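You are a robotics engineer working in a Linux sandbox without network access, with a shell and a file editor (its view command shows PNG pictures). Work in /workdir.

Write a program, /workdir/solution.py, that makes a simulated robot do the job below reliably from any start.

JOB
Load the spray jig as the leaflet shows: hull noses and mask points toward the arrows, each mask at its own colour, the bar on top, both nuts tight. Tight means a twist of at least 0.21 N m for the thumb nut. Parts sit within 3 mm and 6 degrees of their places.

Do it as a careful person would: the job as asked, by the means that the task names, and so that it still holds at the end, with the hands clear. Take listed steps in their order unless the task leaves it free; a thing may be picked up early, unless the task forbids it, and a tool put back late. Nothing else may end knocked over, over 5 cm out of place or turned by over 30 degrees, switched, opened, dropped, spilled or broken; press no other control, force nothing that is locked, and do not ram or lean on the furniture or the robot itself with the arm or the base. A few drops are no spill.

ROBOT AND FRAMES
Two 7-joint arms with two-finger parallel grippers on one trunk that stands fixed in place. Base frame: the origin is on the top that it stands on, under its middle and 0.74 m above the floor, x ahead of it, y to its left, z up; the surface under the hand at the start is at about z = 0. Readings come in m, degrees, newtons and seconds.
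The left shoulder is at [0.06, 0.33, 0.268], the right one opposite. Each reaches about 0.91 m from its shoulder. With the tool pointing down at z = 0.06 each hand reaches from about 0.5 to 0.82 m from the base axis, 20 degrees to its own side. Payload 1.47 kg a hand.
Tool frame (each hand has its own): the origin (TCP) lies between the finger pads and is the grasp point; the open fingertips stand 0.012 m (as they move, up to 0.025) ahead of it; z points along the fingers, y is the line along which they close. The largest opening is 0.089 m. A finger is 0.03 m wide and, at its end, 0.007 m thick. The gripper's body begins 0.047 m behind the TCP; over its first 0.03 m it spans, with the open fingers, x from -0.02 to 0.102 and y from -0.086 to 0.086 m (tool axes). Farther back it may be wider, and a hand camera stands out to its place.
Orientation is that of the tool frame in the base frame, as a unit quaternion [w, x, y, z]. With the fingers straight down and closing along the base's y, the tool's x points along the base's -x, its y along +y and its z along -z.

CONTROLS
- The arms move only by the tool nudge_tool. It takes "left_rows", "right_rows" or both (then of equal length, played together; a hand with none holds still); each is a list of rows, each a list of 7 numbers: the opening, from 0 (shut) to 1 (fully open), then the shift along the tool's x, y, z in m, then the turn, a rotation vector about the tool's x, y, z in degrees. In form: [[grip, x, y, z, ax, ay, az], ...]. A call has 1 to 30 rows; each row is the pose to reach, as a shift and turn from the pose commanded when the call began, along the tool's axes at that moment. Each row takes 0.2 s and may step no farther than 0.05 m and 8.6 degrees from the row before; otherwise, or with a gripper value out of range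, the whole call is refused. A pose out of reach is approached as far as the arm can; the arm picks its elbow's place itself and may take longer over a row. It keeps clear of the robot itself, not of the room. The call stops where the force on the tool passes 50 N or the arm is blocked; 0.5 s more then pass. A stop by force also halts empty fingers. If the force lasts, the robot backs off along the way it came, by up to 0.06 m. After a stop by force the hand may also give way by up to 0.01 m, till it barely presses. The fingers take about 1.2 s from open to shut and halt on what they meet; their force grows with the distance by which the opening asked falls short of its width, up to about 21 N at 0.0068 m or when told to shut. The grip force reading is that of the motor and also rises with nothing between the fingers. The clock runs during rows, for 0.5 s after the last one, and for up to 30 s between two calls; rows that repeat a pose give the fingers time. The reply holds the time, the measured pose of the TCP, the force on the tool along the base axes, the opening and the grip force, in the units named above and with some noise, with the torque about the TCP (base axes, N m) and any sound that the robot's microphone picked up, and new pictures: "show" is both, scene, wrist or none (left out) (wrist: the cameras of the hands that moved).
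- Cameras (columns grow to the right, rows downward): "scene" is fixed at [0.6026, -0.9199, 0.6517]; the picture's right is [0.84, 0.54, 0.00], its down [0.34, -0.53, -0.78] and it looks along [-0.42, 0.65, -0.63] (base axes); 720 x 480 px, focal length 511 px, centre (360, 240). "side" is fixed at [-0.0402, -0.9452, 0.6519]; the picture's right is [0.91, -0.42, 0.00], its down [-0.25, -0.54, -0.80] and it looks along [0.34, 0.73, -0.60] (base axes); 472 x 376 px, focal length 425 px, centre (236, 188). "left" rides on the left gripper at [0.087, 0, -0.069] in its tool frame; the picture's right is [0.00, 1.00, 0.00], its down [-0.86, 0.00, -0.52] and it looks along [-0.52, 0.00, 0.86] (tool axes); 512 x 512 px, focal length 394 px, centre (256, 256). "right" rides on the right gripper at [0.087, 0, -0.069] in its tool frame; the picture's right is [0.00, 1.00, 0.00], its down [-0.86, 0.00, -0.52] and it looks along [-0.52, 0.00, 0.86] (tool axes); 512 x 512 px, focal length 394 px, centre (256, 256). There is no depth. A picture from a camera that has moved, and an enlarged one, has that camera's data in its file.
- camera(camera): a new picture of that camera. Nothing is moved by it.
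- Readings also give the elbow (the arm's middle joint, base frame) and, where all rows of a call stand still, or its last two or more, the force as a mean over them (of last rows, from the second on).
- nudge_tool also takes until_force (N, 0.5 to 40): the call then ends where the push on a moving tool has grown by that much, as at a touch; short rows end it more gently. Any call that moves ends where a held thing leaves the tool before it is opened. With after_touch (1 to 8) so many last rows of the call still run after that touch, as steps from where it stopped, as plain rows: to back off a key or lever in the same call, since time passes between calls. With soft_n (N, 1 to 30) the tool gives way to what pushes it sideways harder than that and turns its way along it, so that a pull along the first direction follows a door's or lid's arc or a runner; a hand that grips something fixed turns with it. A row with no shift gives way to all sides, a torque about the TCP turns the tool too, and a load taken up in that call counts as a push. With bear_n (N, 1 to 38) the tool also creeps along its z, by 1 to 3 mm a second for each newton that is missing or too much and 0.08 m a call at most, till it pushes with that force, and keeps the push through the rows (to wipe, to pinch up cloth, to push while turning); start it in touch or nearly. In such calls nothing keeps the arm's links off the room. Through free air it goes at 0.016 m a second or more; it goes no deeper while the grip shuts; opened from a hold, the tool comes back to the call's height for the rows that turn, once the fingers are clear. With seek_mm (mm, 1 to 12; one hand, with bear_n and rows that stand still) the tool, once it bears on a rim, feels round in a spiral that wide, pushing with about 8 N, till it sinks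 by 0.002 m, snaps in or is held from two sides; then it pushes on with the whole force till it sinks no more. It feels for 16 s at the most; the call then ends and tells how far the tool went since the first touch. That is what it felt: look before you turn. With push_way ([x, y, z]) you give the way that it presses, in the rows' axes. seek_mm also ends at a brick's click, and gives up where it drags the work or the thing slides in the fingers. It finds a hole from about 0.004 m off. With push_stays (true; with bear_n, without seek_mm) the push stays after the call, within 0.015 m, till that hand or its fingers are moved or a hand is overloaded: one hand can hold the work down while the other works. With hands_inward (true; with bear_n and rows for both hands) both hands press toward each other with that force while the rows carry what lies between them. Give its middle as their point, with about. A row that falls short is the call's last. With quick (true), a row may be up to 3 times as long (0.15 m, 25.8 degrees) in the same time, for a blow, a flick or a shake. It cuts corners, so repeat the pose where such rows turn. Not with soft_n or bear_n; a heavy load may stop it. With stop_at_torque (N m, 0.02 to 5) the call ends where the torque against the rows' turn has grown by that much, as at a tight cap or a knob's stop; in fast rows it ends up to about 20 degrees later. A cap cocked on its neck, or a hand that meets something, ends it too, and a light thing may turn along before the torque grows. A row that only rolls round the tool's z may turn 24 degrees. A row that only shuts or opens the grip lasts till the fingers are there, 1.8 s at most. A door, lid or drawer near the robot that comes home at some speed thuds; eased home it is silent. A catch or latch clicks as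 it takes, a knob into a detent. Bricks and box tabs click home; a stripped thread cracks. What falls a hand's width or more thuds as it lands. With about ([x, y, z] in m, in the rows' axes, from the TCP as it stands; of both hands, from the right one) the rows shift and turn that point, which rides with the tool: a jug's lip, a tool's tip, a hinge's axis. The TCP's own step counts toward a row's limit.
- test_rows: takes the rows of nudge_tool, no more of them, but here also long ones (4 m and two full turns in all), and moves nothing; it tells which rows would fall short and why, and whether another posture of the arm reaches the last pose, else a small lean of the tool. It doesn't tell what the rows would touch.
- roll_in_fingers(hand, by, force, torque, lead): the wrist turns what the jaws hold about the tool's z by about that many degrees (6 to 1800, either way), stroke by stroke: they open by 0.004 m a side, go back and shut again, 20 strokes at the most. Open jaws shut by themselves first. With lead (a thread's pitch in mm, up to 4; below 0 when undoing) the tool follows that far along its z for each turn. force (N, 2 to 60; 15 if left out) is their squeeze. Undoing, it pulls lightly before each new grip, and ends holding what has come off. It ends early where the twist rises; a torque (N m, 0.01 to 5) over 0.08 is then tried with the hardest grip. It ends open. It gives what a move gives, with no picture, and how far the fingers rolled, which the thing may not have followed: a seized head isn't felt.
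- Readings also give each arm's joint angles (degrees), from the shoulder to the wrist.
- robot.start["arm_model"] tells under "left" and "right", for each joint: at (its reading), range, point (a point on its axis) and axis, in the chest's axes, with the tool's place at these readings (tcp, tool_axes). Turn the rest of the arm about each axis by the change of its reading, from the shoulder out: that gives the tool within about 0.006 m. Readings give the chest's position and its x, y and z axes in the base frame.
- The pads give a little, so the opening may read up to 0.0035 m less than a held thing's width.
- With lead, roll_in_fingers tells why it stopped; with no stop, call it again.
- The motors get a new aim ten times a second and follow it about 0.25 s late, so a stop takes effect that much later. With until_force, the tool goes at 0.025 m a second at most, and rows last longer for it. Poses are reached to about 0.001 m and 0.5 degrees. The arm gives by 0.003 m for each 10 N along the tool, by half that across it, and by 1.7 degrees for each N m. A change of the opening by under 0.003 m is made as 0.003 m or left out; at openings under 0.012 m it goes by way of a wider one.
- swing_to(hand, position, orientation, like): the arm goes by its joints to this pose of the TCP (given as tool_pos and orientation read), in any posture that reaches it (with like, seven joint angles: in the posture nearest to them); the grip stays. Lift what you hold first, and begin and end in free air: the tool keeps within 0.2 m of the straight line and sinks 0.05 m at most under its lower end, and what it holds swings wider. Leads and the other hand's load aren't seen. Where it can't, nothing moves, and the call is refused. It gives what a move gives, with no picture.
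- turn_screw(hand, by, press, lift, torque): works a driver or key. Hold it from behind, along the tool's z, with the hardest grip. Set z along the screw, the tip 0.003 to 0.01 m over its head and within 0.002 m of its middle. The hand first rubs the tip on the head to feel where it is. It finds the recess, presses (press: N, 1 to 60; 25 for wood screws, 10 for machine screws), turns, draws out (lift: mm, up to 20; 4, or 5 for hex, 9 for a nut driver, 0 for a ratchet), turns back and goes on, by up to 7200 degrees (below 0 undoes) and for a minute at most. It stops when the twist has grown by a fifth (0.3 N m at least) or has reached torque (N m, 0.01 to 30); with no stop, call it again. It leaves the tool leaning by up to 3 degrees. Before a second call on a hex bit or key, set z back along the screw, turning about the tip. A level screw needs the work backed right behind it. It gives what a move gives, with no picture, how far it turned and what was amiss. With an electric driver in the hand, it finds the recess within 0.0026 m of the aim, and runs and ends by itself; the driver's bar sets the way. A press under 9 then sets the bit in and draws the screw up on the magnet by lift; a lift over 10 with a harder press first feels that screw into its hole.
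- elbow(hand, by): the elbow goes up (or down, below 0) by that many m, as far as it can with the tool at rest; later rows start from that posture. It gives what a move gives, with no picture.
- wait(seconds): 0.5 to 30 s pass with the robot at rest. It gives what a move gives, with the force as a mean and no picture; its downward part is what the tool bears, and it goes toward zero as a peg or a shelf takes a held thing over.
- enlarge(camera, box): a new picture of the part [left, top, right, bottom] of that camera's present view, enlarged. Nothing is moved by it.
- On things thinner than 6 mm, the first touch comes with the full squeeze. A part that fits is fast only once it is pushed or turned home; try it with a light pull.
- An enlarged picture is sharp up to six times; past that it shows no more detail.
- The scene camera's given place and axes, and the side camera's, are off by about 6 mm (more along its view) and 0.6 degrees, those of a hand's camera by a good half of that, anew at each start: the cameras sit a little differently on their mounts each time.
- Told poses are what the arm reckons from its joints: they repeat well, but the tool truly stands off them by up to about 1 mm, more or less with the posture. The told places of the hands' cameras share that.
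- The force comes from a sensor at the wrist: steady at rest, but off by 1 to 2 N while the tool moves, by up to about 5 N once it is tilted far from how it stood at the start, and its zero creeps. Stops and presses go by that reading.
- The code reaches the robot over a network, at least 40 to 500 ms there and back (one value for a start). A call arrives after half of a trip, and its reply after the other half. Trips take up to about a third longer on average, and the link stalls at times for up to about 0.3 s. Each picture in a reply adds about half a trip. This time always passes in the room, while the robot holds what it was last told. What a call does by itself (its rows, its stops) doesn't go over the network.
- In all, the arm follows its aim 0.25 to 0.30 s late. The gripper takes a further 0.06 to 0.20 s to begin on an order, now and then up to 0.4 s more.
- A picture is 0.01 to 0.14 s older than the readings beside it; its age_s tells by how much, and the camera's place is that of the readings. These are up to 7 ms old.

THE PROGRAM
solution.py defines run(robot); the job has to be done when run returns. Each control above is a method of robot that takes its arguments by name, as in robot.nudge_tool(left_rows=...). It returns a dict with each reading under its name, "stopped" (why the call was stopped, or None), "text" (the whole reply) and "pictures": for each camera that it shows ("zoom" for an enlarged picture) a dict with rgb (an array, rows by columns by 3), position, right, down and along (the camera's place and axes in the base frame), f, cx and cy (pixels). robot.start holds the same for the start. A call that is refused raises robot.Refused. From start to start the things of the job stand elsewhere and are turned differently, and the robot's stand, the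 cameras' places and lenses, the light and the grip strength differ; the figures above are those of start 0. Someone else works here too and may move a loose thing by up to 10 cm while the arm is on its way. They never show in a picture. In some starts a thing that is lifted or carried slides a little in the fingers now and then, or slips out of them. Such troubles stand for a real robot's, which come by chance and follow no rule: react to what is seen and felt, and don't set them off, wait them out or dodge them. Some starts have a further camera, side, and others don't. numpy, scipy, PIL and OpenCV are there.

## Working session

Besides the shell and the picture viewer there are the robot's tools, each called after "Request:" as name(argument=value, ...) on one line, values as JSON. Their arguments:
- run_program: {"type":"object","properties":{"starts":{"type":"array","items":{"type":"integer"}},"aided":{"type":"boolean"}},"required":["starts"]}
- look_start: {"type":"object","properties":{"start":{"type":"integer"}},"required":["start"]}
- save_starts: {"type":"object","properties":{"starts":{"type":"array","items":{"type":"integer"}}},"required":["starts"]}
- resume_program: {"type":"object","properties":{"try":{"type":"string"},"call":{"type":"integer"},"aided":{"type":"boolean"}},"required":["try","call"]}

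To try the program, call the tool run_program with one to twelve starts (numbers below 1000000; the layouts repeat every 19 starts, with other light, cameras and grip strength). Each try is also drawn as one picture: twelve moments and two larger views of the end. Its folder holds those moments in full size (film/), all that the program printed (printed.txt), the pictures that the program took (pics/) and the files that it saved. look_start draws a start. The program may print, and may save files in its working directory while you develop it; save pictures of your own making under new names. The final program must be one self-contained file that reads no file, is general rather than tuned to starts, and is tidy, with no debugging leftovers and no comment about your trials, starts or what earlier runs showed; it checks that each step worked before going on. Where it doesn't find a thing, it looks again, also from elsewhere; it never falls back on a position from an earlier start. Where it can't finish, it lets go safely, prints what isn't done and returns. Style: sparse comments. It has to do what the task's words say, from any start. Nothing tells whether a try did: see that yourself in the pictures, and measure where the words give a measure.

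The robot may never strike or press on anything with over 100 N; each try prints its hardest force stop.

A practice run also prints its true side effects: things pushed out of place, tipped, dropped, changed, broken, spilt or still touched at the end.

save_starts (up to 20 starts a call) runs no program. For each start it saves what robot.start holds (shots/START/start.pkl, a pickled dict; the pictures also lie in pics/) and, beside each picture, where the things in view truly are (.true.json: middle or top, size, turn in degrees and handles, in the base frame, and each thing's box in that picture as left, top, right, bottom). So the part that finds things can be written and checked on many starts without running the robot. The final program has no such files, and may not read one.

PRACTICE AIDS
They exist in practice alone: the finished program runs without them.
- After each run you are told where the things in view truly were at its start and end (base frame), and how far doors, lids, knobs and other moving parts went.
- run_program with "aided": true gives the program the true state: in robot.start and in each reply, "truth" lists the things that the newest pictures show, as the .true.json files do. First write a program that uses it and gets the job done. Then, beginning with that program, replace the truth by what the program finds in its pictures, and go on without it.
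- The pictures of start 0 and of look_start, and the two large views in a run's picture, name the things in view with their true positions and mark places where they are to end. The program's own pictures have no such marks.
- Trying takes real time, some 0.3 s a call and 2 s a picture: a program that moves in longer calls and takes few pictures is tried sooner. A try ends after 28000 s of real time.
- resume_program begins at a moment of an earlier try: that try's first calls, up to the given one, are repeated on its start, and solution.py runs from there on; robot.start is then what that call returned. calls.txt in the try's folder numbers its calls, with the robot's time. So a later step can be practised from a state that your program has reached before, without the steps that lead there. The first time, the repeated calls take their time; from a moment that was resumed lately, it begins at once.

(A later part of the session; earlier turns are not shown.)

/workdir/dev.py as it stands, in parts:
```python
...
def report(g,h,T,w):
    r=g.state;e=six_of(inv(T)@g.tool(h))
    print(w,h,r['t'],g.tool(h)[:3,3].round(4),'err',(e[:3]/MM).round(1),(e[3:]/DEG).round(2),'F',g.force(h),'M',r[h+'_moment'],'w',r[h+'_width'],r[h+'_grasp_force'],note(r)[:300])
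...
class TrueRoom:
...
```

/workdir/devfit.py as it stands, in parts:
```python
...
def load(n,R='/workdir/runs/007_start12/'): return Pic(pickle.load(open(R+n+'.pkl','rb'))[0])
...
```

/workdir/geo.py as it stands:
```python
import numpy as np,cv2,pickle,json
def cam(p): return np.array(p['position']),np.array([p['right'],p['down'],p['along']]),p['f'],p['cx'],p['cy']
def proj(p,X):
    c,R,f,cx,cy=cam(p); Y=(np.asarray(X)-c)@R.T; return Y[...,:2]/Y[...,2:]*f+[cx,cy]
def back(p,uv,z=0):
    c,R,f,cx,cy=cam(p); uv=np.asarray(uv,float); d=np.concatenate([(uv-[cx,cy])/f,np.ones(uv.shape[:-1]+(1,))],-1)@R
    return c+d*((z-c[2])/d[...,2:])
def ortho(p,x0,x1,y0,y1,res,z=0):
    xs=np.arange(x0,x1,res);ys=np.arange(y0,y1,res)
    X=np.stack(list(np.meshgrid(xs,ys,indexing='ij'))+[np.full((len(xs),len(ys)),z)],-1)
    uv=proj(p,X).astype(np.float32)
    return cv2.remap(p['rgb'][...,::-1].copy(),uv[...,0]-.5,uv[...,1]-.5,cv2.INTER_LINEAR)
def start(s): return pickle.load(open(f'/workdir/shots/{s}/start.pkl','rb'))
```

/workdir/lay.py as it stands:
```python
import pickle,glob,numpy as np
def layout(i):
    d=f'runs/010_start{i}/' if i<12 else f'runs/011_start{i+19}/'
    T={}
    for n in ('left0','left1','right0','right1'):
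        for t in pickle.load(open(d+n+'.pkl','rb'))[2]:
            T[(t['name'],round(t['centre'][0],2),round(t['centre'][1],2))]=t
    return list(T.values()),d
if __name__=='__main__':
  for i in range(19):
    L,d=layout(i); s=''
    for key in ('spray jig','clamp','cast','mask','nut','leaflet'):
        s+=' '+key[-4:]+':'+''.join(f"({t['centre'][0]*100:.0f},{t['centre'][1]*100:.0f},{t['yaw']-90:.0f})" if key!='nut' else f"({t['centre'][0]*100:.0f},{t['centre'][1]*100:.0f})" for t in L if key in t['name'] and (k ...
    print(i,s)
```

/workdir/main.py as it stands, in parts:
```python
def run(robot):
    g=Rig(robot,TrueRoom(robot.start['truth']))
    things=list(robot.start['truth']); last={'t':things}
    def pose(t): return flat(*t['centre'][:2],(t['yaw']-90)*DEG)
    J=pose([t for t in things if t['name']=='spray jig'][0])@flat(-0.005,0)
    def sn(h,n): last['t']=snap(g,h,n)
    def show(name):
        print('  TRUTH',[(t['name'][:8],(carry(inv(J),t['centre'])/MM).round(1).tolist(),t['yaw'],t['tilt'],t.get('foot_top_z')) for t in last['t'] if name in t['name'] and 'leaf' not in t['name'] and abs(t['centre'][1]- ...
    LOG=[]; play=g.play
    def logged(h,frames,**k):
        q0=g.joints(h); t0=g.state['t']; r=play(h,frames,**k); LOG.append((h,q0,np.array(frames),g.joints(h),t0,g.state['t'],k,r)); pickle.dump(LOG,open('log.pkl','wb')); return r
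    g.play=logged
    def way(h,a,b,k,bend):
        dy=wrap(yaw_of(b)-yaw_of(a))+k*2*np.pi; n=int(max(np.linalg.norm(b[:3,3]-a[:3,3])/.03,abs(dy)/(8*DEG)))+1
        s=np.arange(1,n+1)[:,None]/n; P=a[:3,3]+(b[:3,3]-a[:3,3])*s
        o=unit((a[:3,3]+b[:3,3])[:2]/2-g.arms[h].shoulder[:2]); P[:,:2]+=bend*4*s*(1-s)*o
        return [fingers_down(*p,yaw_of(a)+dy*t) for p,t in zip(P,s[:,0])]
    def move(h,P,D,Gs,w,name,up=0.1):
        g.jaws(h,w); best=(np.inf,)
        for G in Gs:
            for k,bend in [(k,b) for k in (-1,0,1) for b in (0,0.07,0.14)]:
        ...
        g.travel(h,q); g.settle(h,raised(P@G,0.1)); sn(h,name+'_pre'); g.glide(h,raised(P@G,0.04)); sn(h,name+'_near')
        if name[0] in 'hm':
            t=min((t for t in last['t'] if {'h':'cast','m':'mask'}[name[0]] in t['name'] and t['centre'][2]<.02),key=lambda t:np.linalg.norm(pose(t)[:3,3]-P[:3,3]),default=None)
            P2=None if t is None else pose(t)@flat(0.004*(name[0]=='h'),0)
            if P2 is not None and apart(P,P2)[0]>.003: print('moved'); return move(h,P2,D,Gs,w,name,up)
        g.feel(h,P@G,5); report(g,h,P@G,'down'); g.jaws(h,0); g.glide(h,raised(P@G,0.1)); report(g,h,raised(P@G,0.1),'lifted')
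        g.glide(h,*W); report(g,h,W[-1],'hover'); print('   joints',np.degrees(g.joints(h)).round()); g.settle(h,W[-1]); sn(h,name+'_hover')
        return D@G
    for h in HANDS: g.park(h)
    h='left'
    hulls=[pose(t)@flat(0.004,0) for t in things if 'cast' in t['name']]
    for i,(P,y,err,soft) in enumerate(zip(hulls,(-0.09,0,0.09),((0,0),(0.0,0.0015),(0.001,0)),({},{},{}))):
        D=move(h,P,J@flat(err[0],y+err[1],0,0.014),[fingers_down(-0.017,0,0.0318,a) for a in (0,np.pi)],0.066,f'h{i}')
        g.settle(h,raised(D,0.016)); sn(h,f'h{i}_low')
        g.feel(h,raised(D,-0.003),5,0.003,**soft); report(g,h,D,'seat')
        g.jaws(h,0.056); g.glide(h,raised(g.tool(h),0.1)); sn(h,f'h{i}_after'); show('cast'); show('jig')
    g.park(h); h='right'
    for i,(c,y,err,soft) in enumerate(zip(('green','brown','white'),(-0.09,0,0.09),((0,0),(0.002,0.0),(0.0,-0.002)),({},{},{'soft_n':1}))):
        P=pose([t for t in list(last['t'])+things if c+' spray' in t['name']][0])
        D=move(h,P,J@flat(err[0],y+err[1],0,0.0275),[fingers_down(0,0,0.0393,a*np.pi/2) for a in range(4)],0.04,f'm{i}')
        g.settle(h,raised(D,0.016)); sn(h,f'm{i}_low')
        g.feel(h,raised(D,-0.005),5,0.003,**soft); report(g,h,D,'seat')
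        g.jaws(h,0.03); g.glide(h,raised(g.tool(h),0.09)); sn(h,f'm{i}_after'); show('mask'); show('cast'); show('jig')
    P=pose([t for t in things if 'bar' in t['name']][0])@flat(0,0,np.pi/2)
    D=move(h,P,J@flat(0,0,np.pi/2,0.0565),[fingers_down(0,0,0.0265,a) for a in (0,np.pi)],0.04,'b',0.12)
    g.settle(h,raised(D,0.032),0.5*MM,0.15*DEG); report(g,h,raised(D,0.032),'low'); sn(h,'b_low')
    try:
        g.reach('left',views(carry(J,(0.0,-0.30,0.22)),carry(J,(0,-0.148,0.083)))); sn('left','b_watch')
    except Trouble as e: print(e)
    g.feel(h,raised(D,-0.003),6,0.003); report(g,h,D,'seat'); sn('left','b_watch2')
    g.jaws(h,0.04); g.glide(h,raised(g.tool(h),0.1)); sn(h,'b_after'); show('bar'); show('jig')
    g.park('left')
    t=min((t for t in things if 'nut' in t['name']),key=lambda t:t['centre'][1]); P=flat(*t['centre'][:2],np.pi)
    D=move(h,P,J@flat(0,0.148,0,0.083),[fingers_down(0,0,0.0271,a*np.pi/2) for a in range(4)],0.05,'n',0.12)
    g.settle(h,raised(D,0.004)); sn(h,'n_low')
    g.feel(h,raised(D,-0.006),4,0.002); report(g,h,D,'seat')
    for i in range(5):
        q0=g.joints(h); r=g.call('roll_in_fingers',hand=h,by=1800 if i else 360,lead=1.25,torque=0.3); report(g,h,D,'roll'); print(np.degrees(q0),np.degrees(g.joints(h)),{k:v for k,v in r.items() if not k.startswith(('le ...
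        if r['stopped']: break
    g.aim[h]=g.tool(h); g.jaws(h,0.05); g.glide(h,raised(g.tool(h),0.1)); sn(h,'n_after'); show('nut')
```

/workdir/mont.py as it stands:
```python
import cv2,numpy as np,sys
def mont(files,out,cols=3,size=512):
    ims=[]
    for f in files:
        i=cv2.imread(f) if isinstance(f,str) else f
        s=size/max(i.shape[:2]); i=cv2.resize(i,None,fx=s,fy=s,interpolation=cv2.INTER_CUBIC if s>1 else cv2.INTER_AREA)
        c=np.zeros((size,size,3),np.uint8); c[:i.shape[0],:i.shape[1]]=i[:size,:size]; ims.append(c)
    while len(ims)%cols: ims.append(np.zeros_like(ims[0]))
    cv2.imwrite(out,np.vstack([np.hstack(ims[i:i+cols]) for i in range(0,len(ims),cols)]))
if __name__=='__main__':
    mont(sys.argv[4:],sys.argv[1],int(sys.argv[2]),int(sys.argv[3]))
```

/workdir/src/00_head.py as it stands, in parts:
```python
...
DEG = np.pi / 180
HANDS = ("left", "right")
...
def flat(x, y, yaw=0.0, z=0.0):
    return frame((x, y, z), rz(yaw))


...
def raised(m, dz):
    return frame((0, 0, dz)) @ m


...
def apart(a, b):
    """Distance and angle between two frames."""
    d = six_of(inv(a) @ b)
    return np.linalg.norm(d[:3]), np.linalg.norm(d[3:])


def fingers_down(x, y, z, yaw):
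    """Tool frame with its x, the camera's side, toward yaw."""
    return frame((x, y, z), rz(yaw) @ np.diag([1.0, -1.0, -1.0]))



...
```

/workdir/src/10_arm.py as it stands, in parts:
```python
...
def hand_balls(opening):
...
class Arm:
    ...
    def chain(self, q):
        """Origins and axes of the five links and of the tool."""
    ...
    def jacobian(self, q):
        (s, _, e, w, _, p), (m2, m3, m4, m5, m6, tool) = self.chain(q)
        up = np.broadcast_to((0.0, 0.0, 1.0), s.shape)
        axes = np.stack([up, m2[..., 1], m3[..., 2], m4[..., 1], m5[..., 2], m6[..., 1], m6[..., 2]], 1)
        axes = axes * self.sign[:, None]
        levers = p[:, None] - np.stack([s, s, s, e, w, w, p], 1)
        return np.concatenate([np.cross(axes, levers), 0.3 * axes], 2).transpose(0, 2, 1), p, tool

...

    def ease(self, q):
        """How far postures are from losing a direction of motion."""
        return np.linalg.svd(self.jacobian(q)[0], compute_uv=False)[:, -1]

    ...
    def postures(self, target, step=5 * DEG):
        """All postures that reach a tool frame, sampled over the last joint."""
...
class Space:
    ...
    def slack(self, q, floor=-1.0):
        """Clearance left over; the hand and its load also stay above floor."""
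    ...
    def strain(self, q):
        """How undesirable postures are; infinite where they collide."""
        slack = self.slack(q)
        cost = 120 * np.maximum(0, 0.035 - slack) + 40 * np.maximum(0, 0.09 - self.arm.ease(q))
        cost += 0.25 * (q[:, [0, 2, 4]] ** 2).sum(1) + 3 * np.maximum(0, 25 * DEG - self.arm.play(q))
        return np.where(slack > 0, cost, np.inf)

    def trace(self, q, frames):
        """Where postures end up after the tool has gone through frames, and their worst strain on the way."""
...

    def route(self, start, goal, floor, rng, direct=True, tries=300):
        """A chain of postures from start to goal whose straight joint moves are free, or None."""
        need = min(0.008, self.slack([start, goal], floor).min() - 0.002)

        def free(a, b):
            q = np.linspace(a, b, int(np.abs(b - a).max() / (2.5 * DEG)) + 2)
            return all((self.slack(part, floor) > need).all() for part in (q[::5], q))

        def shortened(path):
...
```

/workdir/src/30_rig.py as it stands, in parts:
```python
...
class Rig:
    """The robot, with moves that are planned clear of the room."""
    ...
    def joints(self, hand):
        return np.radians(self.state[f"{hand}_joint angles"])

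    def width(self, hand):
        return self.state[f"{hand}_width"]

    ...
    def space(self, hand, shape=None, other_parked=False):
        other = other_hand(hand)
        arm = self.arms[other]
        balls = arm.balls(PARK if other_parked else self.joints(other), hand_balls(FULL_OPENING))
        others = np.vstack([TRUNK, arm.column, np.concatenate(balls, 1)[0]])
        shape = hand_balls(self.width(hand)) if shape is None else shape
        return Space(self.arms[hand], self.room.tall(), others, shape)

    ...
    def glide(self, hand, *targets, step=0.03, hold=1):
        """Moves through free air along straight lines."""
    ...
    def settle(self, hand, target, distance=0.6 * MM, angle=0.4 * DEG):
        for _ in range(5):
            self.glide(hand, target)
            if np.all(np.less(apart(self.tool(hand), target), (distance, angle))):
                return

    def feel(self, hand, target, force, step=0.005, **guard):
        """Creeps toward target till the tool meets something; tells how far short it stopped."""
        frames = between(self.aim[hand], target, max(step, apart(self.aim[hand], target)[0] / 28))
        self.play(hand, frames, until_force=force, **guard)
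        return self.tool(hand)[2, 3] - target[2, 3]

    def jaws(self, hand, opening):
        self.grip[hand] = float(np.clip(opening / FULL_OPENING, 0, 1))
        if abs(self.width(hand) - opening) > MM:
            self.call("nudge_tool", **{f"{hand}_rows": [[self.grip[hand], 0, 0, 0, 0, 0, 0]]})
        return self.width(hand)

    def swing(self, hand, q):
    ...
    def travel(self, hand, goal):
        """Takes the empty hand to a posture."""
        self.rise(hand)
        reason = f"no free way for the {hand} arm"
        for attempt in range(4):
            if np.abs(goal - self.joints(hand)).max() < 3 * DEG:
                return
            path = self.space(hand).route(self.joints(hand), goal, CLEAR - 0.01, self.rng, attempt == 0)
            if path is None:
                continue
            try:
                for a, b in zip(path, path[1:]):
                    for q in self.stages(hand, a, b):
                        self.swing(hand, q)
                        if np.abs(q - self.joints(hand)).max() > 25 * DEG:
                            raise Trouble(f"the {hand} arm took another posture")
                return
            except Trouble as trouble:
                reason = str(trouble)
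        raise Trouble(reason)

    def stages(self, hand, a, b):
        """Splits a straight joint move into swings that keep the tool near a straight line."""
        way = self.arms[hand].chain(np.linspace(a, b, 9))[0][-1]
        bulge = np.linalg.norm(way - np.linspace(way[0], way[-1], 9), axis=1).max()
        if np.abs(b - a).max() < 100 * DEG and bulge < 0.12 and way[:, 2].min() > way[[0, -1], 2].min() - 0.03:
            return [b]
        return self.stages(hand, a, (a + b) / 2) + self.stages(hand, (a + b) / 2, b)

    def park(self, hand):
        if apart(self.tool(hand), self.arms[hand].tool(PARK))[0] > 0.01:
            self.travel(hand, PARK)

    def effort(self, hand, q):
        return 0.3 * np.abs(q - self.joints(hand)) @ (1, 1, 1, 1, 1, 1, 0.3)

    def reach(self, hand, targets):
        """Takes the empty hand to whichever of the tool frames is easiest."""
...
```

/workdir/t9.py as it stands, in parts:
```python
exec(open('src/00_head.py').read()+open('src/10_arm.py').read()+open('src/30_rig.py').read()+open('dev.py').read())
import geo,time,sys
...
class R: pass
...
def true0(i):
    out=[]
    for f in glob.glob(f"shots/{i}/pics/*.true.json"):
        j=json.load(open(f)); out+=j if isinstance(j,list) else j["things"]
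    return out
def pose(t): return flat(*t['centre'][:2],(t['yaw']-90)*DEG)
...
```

```bash
cd /workdir && python3 - <<'E'
s=open('src/10_arm.py').read()
s=s.replace('''    def ease(self, q):''','''    def upright(self, q, height):
        """The nearest postures that hold the fingers straight down, at height or above it."""
        q = np.array(np.atleast_2d(q))
        for _ in range(6):
            j, p, tool = self.jacobian(q)
            j, miss = j[:, 2:5], np.c_[np.maximum(0, height - p[:, 2]), -0.3 * tool[:, 1, 2], 0.3 * tool[:, 0, 2]]
            pull = np.linalg.solve(j @ j.transpose(0, 2, 1) + 1e-4 * np.eye(3), miss[..., None])
            q += np.clip((j.transpose(0, 2, 1) @ pull)[..., 0], -0.4, 0.4)
        return q

    def ease(self, q):''')
i=s.index('    def route(self'); 
s=s[:i]+'''    def route(self, start, goal, floor, rng, lean=np.pi, tries=300, direct=True):
        """A chain of postures from start to goal whose straight joint moves are free, or None."""
        need = min(0.006, self.slack([start, goal], floor).min() - 0.002)
        top = max(self.arm.tool(q)[2, 3] for q in (start, goal))

        def free(a, b):
            q = np.linspace(a, b, int(np.abs(b - a).max() / (2.5 * DEG)) + 2)
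            return ((self.arm.chain(q)[1][-1][:, 2, 2] <= -np.cos(lean)).all()
                    and all((self.slack(part, floor) > need).all() for part in (q[::5], q)))

        def shortened(path):
            i = 0
            while direct and i < len(path) - 2:
                j = next(j for j in range(len(path) - 1, i, -1) if j == i + 1 or free(path[i], path[j]))
                path, i = path[:i + 1] + path[j:], i + 1
            return path

        if direct and free(start, goal):
            return [start, goal]
        for lift in (0.01, 0.08, 0.2) if direct else ():
            inner = self.arm.upright(np.linspace(start, goal, 9)[1:-1], top + lift)
            path = [start, *inner, goal]
            if self.slack(inner, floor).min() > need and all(free(a, b) for a, b in zip(path, path[1:])):
                return shortened(path)
        trees = [[(start, None)], [(goal, None)]]
        for n in range(tries):
            aim = start + rng.uniform() * (goal - start) + rng.normal(size=7) * rng.uniform(0.1, 0.9)
            aim = np.clip(aim, self.arm.low, self.arm.high)
            grown = []
            for tree in trees[::1 - 2 * (n % 2)]:
                near = min(tree, key=lambda node: np.linalg.norm(node[0] - aim))
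                if not grown:
                    aim = near[0] + (aim - near[0]) * min(1, 0.7 / (np.linalg.norm(aim - near[0]) + 1e-9))
                    aim = self.arm.upright(aim, top)[0] if lean < np.pi else aim
                if not free(near[0], aim):
                    break
                tree.append((aim, near))
                grown.append(tree)
            if len(grown) == 2:
                halves = [[], []]
                for half, tree in zip(halves, trees):
                    node = tree[-1]
                    while node:
                        half.append(node[0])
                        node = node[1]
                return shortened(halves[0][::-1] + halves[1][1:])
        return None
'''
open('src/10_arm.py','w').write(s)
s=open('src/30_rig.py').read()
s=s.replace("CLEAR - 0.01, self.rng, attempt == 0)","CLEAR - 0.01, self.rng, direct=attempt == 0)")
open('src/30_rig.py','w').write(s)
E
cat > t11.py <<'E'
import sys; a=int(sys.argv[1]); jit=float(sys.argv[2]); sys.argv=['','99']; exec(open('t9.py').read())
W=np.array([1,1,1,1,1,1,.4])
def stands(sp,low,up):
    Q=sp.arm.postures(raised(low,up),10*DEG); c=sp.strain(Q); Q,c=Q[c<np.inf],c[c<np.inf]
    c=np.maximum(c,sp.trace(Q,[raised(low,up*s) for s in (.66,.33,0)])[1]); return Q[c<np.inf],c[c<np.inf]
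def plan(g,P,D,Gs,w):
    C=[]
    for h in HANDS:
        sp=g.space(h,hand_balls(w),True)
        for G in Gs:
            qa,ca=stands(sp,P@G,.105); qb,cb=stands(sp,D@G,.105-D[2,3])
            c=ca[:,None]+cb+0.8*np.abs(qa[:,None]-qb)@W
            for k in np.argsort(c,None)[:60]:
                i,j=np.unravel_index(k,c.shape); C.append((c[i,j],h,G,qa[i],qb[j],sp,ca[i],cb[j]))
    C.sort(key=lambda c:c[0]); n=0
    for tries,cnt in ((0,25),(150,10)):
        seen=[]
        for c,h,G,a,b,sp,ca,cb in C:
            if any(np.abs(np.r_[a,b]-s).max()<25*DEG for s in seen): continue
            seen.append(np.r_[a,b]); n+=1
            p=sp.route(a,b,0.09,g.rng,15*DEG,tries)
            if p: return f'{h[0]}{ca:.1f}+{cb:.1f}={c:.0f} n{n} w{len(p)-1}'
            if len(seen)>=cnt: break
    return f'FAIL{len(C)}{P[:2,3].round(2)}'
rng=np.random.default_rng(1)
for i in range(a,19,2):
    L,d=layout(i); r=R(); r.start=geo.start(i); g=Rig(r,TrueRoom(true0(i)+L))
    J=pose([t for t in L if t['name']=='spray jig'][0])@flat(-0.005,0); s=f'{i}: '; t0=time.time()
    hulls=sorted([t for t in L if 'cast' in t['name']],key=lambda t:t['centre'][1])
    jobs=[('H',pose(t)@flat(.004,0),J@flat(0,y,0,.014),[fingers_down(-0.017,0,0.0318,a) for a in (0,np.pi)],.066) for t,y in zip(hulls,(.09,0,-.09))]
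    jobs+=[('M',pose([t for t in L if c+' spray' in t['name']][0]),J@flat(0,y,0,.0275),[fingers_down(0,0,0.0393,a*np.pi/2) for a in range(4)],.04) for c,y in zip(('green','brown','white'),(-0.09,0,0.09))]
    for n,P,D,Gs,w in jobs:
        if jit: P=P@flat(0,0,an:=rng.uniform(0,7))@flat(jit,0,-an+rng.uniform(-.5,.5))
        s+=n+' '+plan(g,P,D,Gs,w)+' | '
    print(s,round(time.time()-t0),flush=True)
E
export OMP_NUM_THREADS=1 OPENBLAS_NUM_THREADS=1; python3 t11.py 0 0 > /tmp/a0 & python3 t11.py 1 0 > /tmp/a1; wait; sort -n /tmp/a0 /tmp/a1
```

```text
0: H r2.9+0.6=7 n1 w2 | H r0.8+0.1=4 n1 w1 | H r4.0+0.2=7 n1 w1 | M r1.1+0.2=5 n1 w1 | M r3.0+2.8=8 n1 w1 | M r1.0+0.6=4 n1 w1 |  3
1: H l3.2+2.7=8 n1 w1 | H l1.0+0.2=3 n1 w1 | H l0.8+0.4=3 n1 w1 | M l1.4+0.4=6 n1 w1 | M l0.3+0.2=3 n1 w1 | M r0.8+1.3=4 n1 w1 |  2
2: H l1.0+0.4=3 n1 w1 | H l0.8+1.1=4 n1 w1 | H l2.4+3.1=8 n1 w1 | M FAIL480[ 0.2  -0.34] | M r0.3+0.2=2 n1 w1 | M l0.2+0.4=4 n1 w1 |  12
3: H l2.6+0.3=7 n1 w1 | H l3.8+3.3=10 n2 w1 | H l0.7+0.9=4 n1 w1 | M r0.4+0.3=4 n1 w1 | M l0.2+0.6=3 n1 w1 | M l0.3+0.2=3 n1 w1 |  2
4: H l1.5+0.5=4 n1 w1 | H l1.3+0.3=3 n1 w1 | H l1.5+0.8=4 n1 w1 | M l3.4+0.8=8 n1 w2 | M l0.5+0.4=2 n1 w1 | M l0.2+0.2=3 n1 w1 |  2
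5: H r2.5+0.4=4 n1 w1 | H r0.8+0.1=3 n1 w1 | H l2.1+1.4=6 n1 w1 | M r1.9+0.2=6 n1 w1 | M r1.7+0.1=4 n1 w1 | M r0.7+0.6=3 n1 w1 |  1
6: H FAIL0[0.58 0.44] | H l3.4+2.9=9 n1 w1 | H l1.0+0.6=4 n1 w1 | M r0.3+0.9=5 n1 w1 | M l0.7+0.5=3 n1 w1 | M r0.4+0.2=3 n1 w1 |  1
7: H l1.4+0.5=4 n1 w1 | H l1.6+0.3=4 n1 w1 | H l0.8+0.6=4 n1 w1 | M l3.9+0.7=8 n1 w1 | M l0.1+0.5=2 n1 w1 | M l0.3+0.2=2 n1 w1 |  1
8: H r1.1+0.6=4 n1 w1 | H l0.6+0.3=3 n1 w1 | H l1.7+0.5=5 n1 w1 | M r1.9+0.3=7 n1 w1 | M l0.2+0.2=2 n1 w1 | M l1.2+1.0=5 n1 w1 |  1
9: H l6.1+2.5=13 n1 w3 | H r4.7+0.5=8 n1 w1 | H l5.4+0.5=8 n1 w1 | M r3.2+2.9=10 n7 w2 | M l3.6+0.3=6 n1 w1 | M r3.6+3.8=10 n1 w1 |  1
10: H l1.4+0.2=4 n1 w1 | H l1.4+0.2=4 n1 w1 | H l0.5+0.1=3 n1 w1 | M r0.4+0.2=3 n1 w1 | M l0.3+0.2=2 n1 w1 | M r1.5+0.1=4 n1 w1 |  2
11: H l1.5+0.3=4 n1 w1 | H l3.5+3.1=9 n1 w1 | H l0.8+0.9=4 n1 w1 | M r0.9+0.6=5 n1 w1 | M r0.5+0.2=3 n1 w1 | M r0.6+0.4=3 n1 w1 |  2
12: H l3.1+2.8=8 n1 w1 | H l0.6+0.3=3 n1 w1 | H l0.9+0.6=3 n1 w1 | M r0.0+0.9=4 n1 w1 | M r0.4+0.3=3 n1 w1 | M r0.2+0.2=3 n1 w1 |  2
13: H l1.6+0.4=4 n1 w1 | H l1.5+0.3=4 n1 w1 | H l0.7+0.7=3 n1 w1 | M r1.5+0.2=6 n1 w2 | M l0.2+0.4=2 n1 w1 | M l0.8+0.3=4 n1 w1 |  1
14: H l4.2+3.0=10 n1 w1 | H l1.4+0.8=4 n1 w1 | H l2.1+2.1=6 n1 w1 | M r0.1+0.5=4 n1 w1 | M r1.0+0.5=3 n1 w1 | M r0.1+0.2=2 n1 w1 |  1
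15: H r3.8+1.1=9 n1 w1 | H l1.5+0.5=4 n1 w1 | H l1.6+0.9=5 n1 w1 | M l2.0+1.3=8 n1 w2 | M r0.0+0.4=2 n1 w1 | M r6.2+3.3=14 n1 w1 |  1
16: H l3.5+3.4=9 n1 w1 | H l0.6+0.3=4 n1 w1 | H l1.0+0.6=3 n1 w1 | M r0.0+0.9=4 n1 w1 | M l0.3+0.4=3 n1 w1 | M l0.3+0.2=3 n1 w1 |  2
17: H FAIL0[0.47 0.47] | H l2.8+1.0=6 n1 w1 | H l0.8+2.3=6 n1 w1 | M r2.3+0.5=7 n1 w2 | M r0.6+0.2=3 n1 w1 | M l0.2+0.3=3 n1 w1 |  2
18: H l1.3+0.1=3 n1 w1 | H l5.1+2.9=10 n2 w1 | H l1.1+0.5=3 n1 w1 | M r1.0+0.2=5 n1 w1 | M r0.4+0.2=2 n1 w1 | M r0.1+0.3=1 n1 w1 |  2
```

```bash
cd /workdir && python3 mont.py v/a.png 3 600 runs/010_start6/left0.png runs/011_start36/left0.png runs/010_start9/left0.png; python3 - <<'E'
from lay import layout
for i in (6,17,9):
    for t in layout(i)[0]:
        if 'leaf' in t['name'] or 'cast' in t['name']: print(i,t['name'],t['centre'],t['size'],t['yaw'])
E
```

```text
6 plain sand casting [0.174, 0.469, 0.011] [0.05, 0.104, 0.022] 87.0
6 plain sand casting [0.402, 0.544, 0.011] [0.05, 0.104, 0.022] -142.0
6 plain sand casting [0.574, 0.436, 0.011] [0.05, 0.104, 0.022] 124.0
17 plain sand casting [0.47, 0.471, 0.011] [0.05, 0.104, 0.022] 110.0
17 plain sand casting [0.138, 0.536, 0.011] [0.05, 0.104, 0.022] -25.0
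17 plain sand casting [0.215, 0.699, 0.011] [0.05, 0.104, 0.022] -132.0
9 plain sand casting [0.06, 0.168, 0.011] [0.05, 0.104, 0.022] -71.0
9 plain sand casting [0.188, 0.278, 0.011] [0.05, 0.104, 0.022] -11.0
9 plain sand casting [0.214, 0.472, 0.011] [0.05, 0.104, 0.022] -18.0
```

View /workdir/v/a.png

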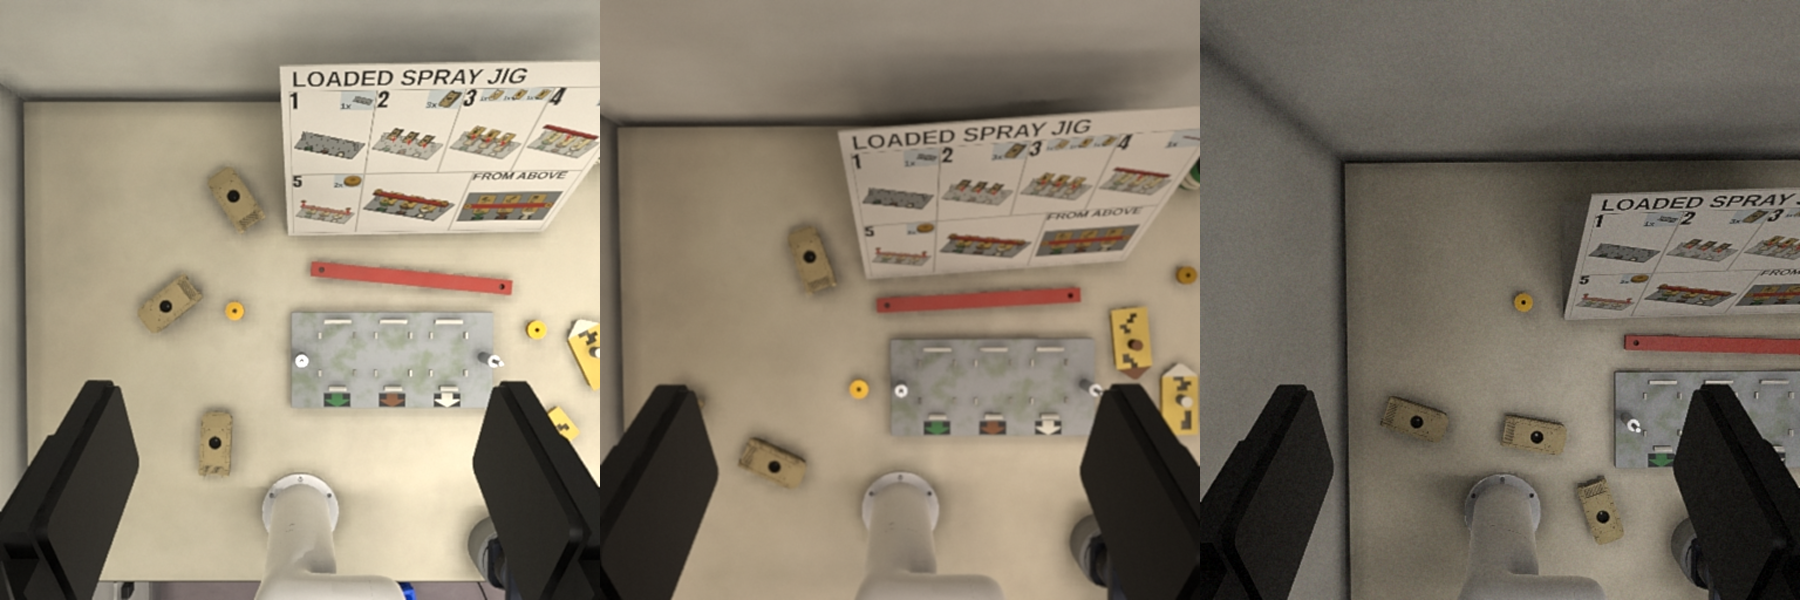

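```bash
cd /workdir && python3 - <<'E'
import cv2,json,numpy as np,geo
from mont import mont
out=[]
for i in (0,5,9):
    st=geo.start(i); p=st['pictures']['scene']; T=json.load(open(f'shots/{i}/pics/000_scene.true.json'))['things']
    L=[t for t in T if t['name']=='spray jig leaflet'][0]; print(L)
    im=cv2.resize(p['rgb'][...,::-1],None,fx=2.5,fy=2.5,interpolation=cv2.INTER_CUBIC)
    b=np.array(L['box'])*2.5; out.append(im[max(0,int(b[1])-30):int(b[3])+40,int(b[0])-30:int(b[2])+60])
mont(out,'v/a.png',3,600)
E
```

```text
{'name': 'spray jig leaflet', 'centre': [0.607, -0.121, 0.133], 'size': [0.42, 0.193, 0.265], 'yaw': -86.0, 'tilt': 0, 'foot_top_z': [0.0, 0.265], 'box': [522, 109, 704, 394]}
{'name': 'spray jig leaflet', 'centre': [0.6, -0.145, 0.133], 'size': [0.42, 0.193, 0.265], 'yaw': -95.0, 'tilt': 0, 'foot_top_z': [0.0, 0.265], 'box': [445, 253, 720, 480]}
{'name': 'spray jig leaflet', 'centre': [0.478, 0.02, 0.133], 'size': [0.42, 0.193, 0.265], 'yaw': -89.0, 'tilt': 0, 'foot_top_z': [0.0, 0.265], 'box': [239, 372, 542, 480]}
```

View /workdir/v/a.png

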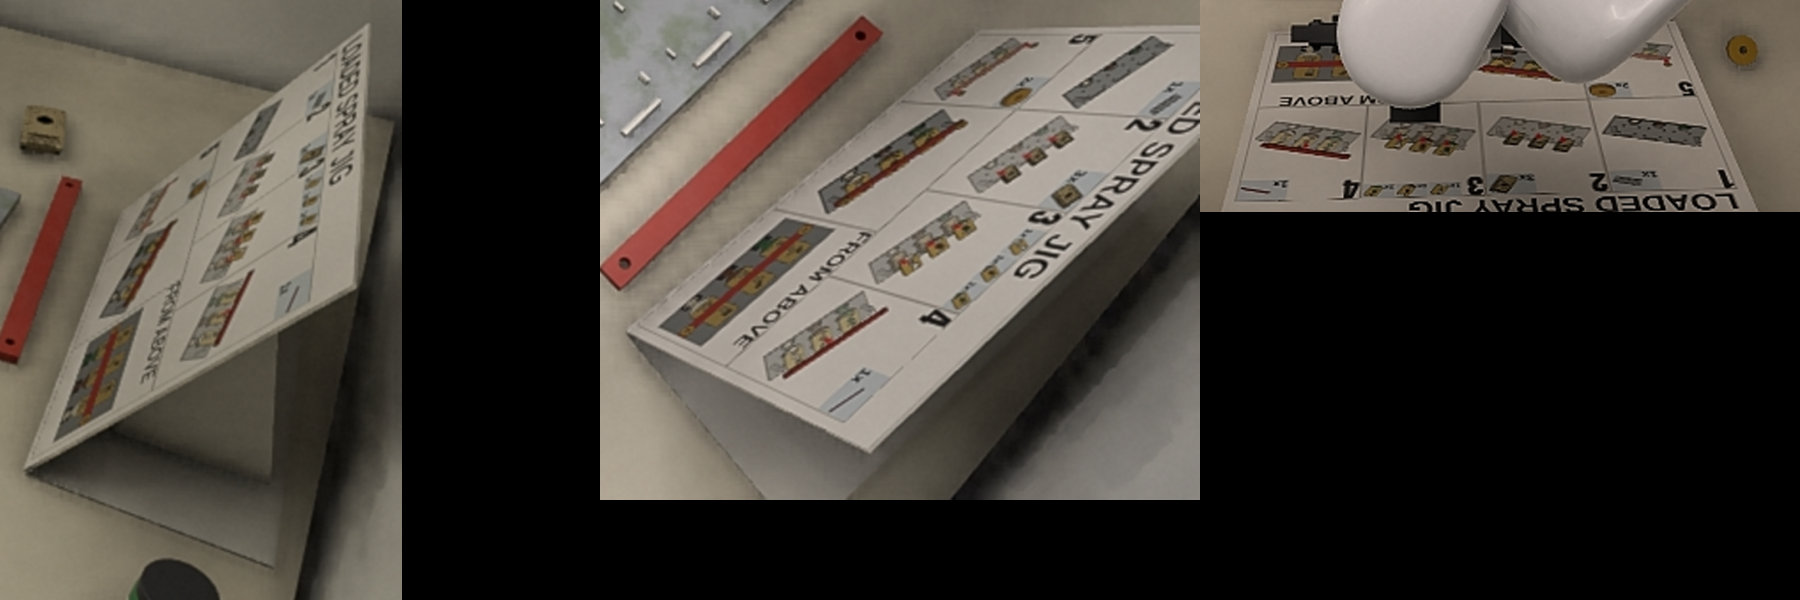

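```bash
cd /workdir && python3 - <<'E'
s=open('main.py').read()
i=s.index("    def way(h,a,b"); j=s.index("    for h in HANDS: g.park(h)")
s=s[:i]+'''    Wt=np.array([1,1,1,1,1,1,.4])
    def stands(sp,low,up):
        Q=sp.arm.postures(raised(low,up),10*DEG); c=sp.strain(Q); Q,c=Q[c<np.inf],c[c<np.inf]
        c=np.maximum(c,sp.trace(Q,[raised(low,up*s) for s in (.66,.33,0)])[1]); return Q[c<np.inf],c[c<np.inf]
    def move(h,P,D,Gs,w,name,up=0.105):
        g.jaws(h,w); C=[]; sp=g.space(h)
        for G in Gs:
            qa,ca=stands(sp,P@G,.105); qb,cb=stands(sp,D@G,up-D[2,3])
            c=(ca+g.effort(h,qa))[:,None]+cb+0.8*np.abs(qa[:,None]-qb)@Wt
            for k in np.argsort(c,None)[:60]:
                i,j=np.unravel_index(k,c.shape); C.append((c[i,j],G,qa[i],qb[j]))
        C.sort(key=lambda c:c[0])
        c,G,q,qe=next(c for c in C if sp.route(c[2],c[3],.09,g.rng,15*DEG,0)); print(name,'plan',round(c,1),np.degrees(q).round(),np.degrees(qe).round())
        g.travel(h,q); g.settle(h,raised(P@G,0.105)); sn(h,name+'_pre'); g.glide(h,raised(P@G,0.04)); sn(h,name+'_near')
        if name[0] in 'hm':
            t=min((t for t in last['t'] if {'h':'cast','m':'mask'}[name[0]] in t['name'] and t['centre'][2]<.02),key=lambda t:np.linalg.norm(pose(t)[:3,3]-P[:3,3]),default=None)
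            P2=None if t is None else pose(t)@flat(0.004*(name[0]=='h'),0)
            if P2 is not None and apart(P,P2)[0]>.003: print('moved'); return move(h,P2,D,Gs,w,name,up)
        g.feel(h,P@G,5); report(g,h,P@G,'down'); g.jaws(h,0); g.glide(h,raised(P@G,0.105)); sn(h,name+'_lift')
        path=g.space(h).route(g.joints(h),qe,.09,g.rng,15*DEG)
        for a,b in zip(path,path[1:]):
            for q in g.stages(h,a,b):
                g.swing(h,q); print('   swing',g.state['t'],np.degrees(g.joints(h)-q).round(),g.width(h))
        B=raised(D@G,up-D[2,3]); report(g,h,B,'hover'); g.settle(h,B); sn(h,name+'_hover')
        return D@G
'''+s[j:]
s=s.replace("g.park(h); h='right'\n","g.park(h); h='left'\n").replace("g.reach('left',views","g.reach('right',views").replace("sn('left','b_watch","sn('right','b_watch").replace("g.park('left')\n    t=min","g.park('right')\n    t=min")
s=s.replace("    LOG=[]; play=g.play\n","    LOG=[]; play=g.play\n").replace("    g.play=logged\n","")
open('main.py','w').write(s)
E
cat src/00_head.py src/10_arm.py src/30_rig.py dev.py main.py > solution.py
```

```text
(no output)
```

Request:
run_program(starts=[1], aided=true)

```text
start 1: the program ran to its end; ended at 492 s after 231 calls; force stops 0; side effects: none; picture: runs/015_start1/film.png
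truly, at the start (base frame, m): spray jig middle [0.312, 0.08, 0.041], turned -90.0 degrees; plain sand casting middle [0.514, 0.414, 0.011], turned 90.0 degrees; green spray mask middle [0.242, -0.318, 0.015], turned -30.0 degrees; plain sand casting middle [0.241, 0.362, 0.011], turned -49.0 degrees; brown spray mask middle [0.257, -0.179, 0.015], turned 2.0 degrees; plain sand casting middle [0.423, 0.557, 0.011], turned 86.0 degrees; white spray mask middle [0.352, -0.253, 0.015], turned 12.0 degrees; clamp bar middle [0.446, 0.08, 0.006], turned -92.0 degrees; thumb nut middle [0.379, 0.348, 0.008], turned -71.0 degrees; thumb nut middle [0.373, -0.143, 0.008], turned 57.0 degrees; spray jig leaflet middle [0.615, 0.08, 0.133], turned -90.0 degrees; green paint jar middle [0.656, -0.24, 0.036], turned -102.0 degrees; brown paint jar middle [0.668, -0.315, 0.036], turned -88.0 degrees; white paint jar middle [0.656, -0.39, 0.036], turned -74.0 degrees
truly, at the end (base frame, m): spray jig middle [0.312, 0.08, 0.041], turned -90.0 degrees; plain sand casting middle [0.322, 0.17, 0.025], turned -90.0 degrees; green spray mask middle [0.317, 0.17, 0.042], turned -91.0 degrees; plain sand casting middle [0.319, 0.08, 0.025], turned -90.0 degrees; brown spray mask middle [0.314, 0.08, 0.042], turned -90.0 degrees; plain sand casting middle [0.321, -0.009, 0.025], turned -90.0 degrees; white spray mask middle [0.316, -0.008, 0.042], turned -90.0 degrees; clamp bar middle [0.318, 0.079, 0.063], turned -90.0 degrees; thumb nut middle [0.379, 0.348, 0.008], turned -71.0 degrees; thumb nut middle [0.317, -0.068, 0.076], turned 30.0 degrees; spray jig leaflet middle [0.615, 0.08, 0.133], turned -90.0 degrees; green paint jar middle [0.656, -0.24, 0.036], turned -102.0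 degrees
]
down left 255.4 [ 0.3731 -0.1433  0.0269] err [ 0.3 -0.1  0.2] [-0.08  0.08  0.16] F [0.3 0.4 0.1] M [-0.07, 0.05, 0.0] w 0.0496 0.1 
   swing 260.1 [-3. -0.  3.  0. -1. -0.  1.] 0.0299
hover left 260.1 [ 0.3164 -0.0676  0.1474] err [-0.4  0.6 -0.3] [ 0.16  0.   -0.16] F [ 0.1  0.4 -0.8] M [-0.05, 0.02, 0.0] w 0.0299 21.8 
seat left 270.5 [ 0.3169 -0.068   0.1032] err [0.  0.1 6.9] [ 0.08  0.24 -0.32] F [-1.1 -1.3 -1.8] M [-0.14, 0.15, 0.0] w 0.0299 21.8 stopped in row 6 (left hand): the force on the tool changed by as much as was asked; the commanded pose now lies on the row's line, as far along as the tool got
roll left 300.1 [ 0.3168 -0.0676  0.1014] err [-0.4  0.2  8.7] [0.08 0.57 0.16] F [ 0.22  0.39 -0.34] M [-0.06, -0.01, -0.01] w 0.0449 0.0 fingers rolled: 360.0 | strokes: 4
[ 71.9  11.  -15.  126.1   4.2  43.1 -35.6] [ 52.7  10.6   4.5 126.6  -0.9  42.2 -32.4] {'stopped': None, 't': 300.1, 'fingers rolled': 360.0, 'strokes': 4, 'pictures': {}}
  TRUTH [('thumb nu', [0.0, 148.0, 83.0], 57.0, 0, [0.075, 0.09])]
roll left 365.6 [ 0.3169 -0.0675  0.0979] err [-0.5  0.1 12.2] [  0.51   0.71 130.96] F [ 0.39  0.39 -0.48] M [-0.01, 0.05, 0.0] w 0.0449 0.1 fingers rolled: 1030.0 | strokes: 7
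[ 52.7  10.6   4.5 126.6  -0.9  42.2 -32.4] [  14.    15.3   43.8  126.3  -14.6   43.  -153.5] {'stopped': None, 't': 365.6, 'fingers rolled': 1030.0, 'strokes': 7, 'pictures': {}}
  TRUTH [('thumb nu', [0.0, 148.0, 79.0], 107.0, 0, [0.071, 0.086])]
roll left 451.0 [ 0.317  -0.0677  0.0944] err [-0.3  0.  15.7] [ -0.56   0.56 103.78] F [ 0.27  0.55 -0.37] M [-0.1, 0.08, 0.0] w 0.0452 0.0 fingers rolled: 926.0 | strokes: 8
[  14.    15.3   43.8  126.3  -14.6   43.  -153.5] [  10.8   17.5   47.3  125.4  -17.7   44.3 -124. ] {'stopped': None, 't': 451.0, 'fingers rolled': 926.0, 'strokes': 8, 'pictures': {}}
  TRUTH [('thumb nu', [0.0, 148.0, 76.0], 30.0, 0, [0.069, 0.084])]
roll left 488.8 [ 0.3169 -0.0687  0.094 ] err [ 0.7  0.1 16.1] [ -0.41   0.24 -13.07] F [ 0.39  0.53 -0.6 ] M [-0.11, 0.05, 0.0] w 0.0445 0.0 fingers rolled: 243.0 | strokes: 4 | stopped: the twist at the wrist rose to the torque asked for
[  10.8   17.5   47.3  125.4  -17.7   44.3 -124. ] [ 26.3  13.9  31.3 126.   -9.8  42.4 -12.8] {'stopped': 'the twist at the wrist rose to the torque asked for', 't': 488.8, 'fingers rolled': 243.0, 'strokes': 4, 'pictures': {}}
  TRUTH [('thumb nu', [0.0, 148.0, 76.0], 30.0, 0, [0.069, 0.084])]
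  TRUTH [('thumb nu', [0.0, 148.0, 76.0], 30.0, 0, [0.069, 0.084])]
```

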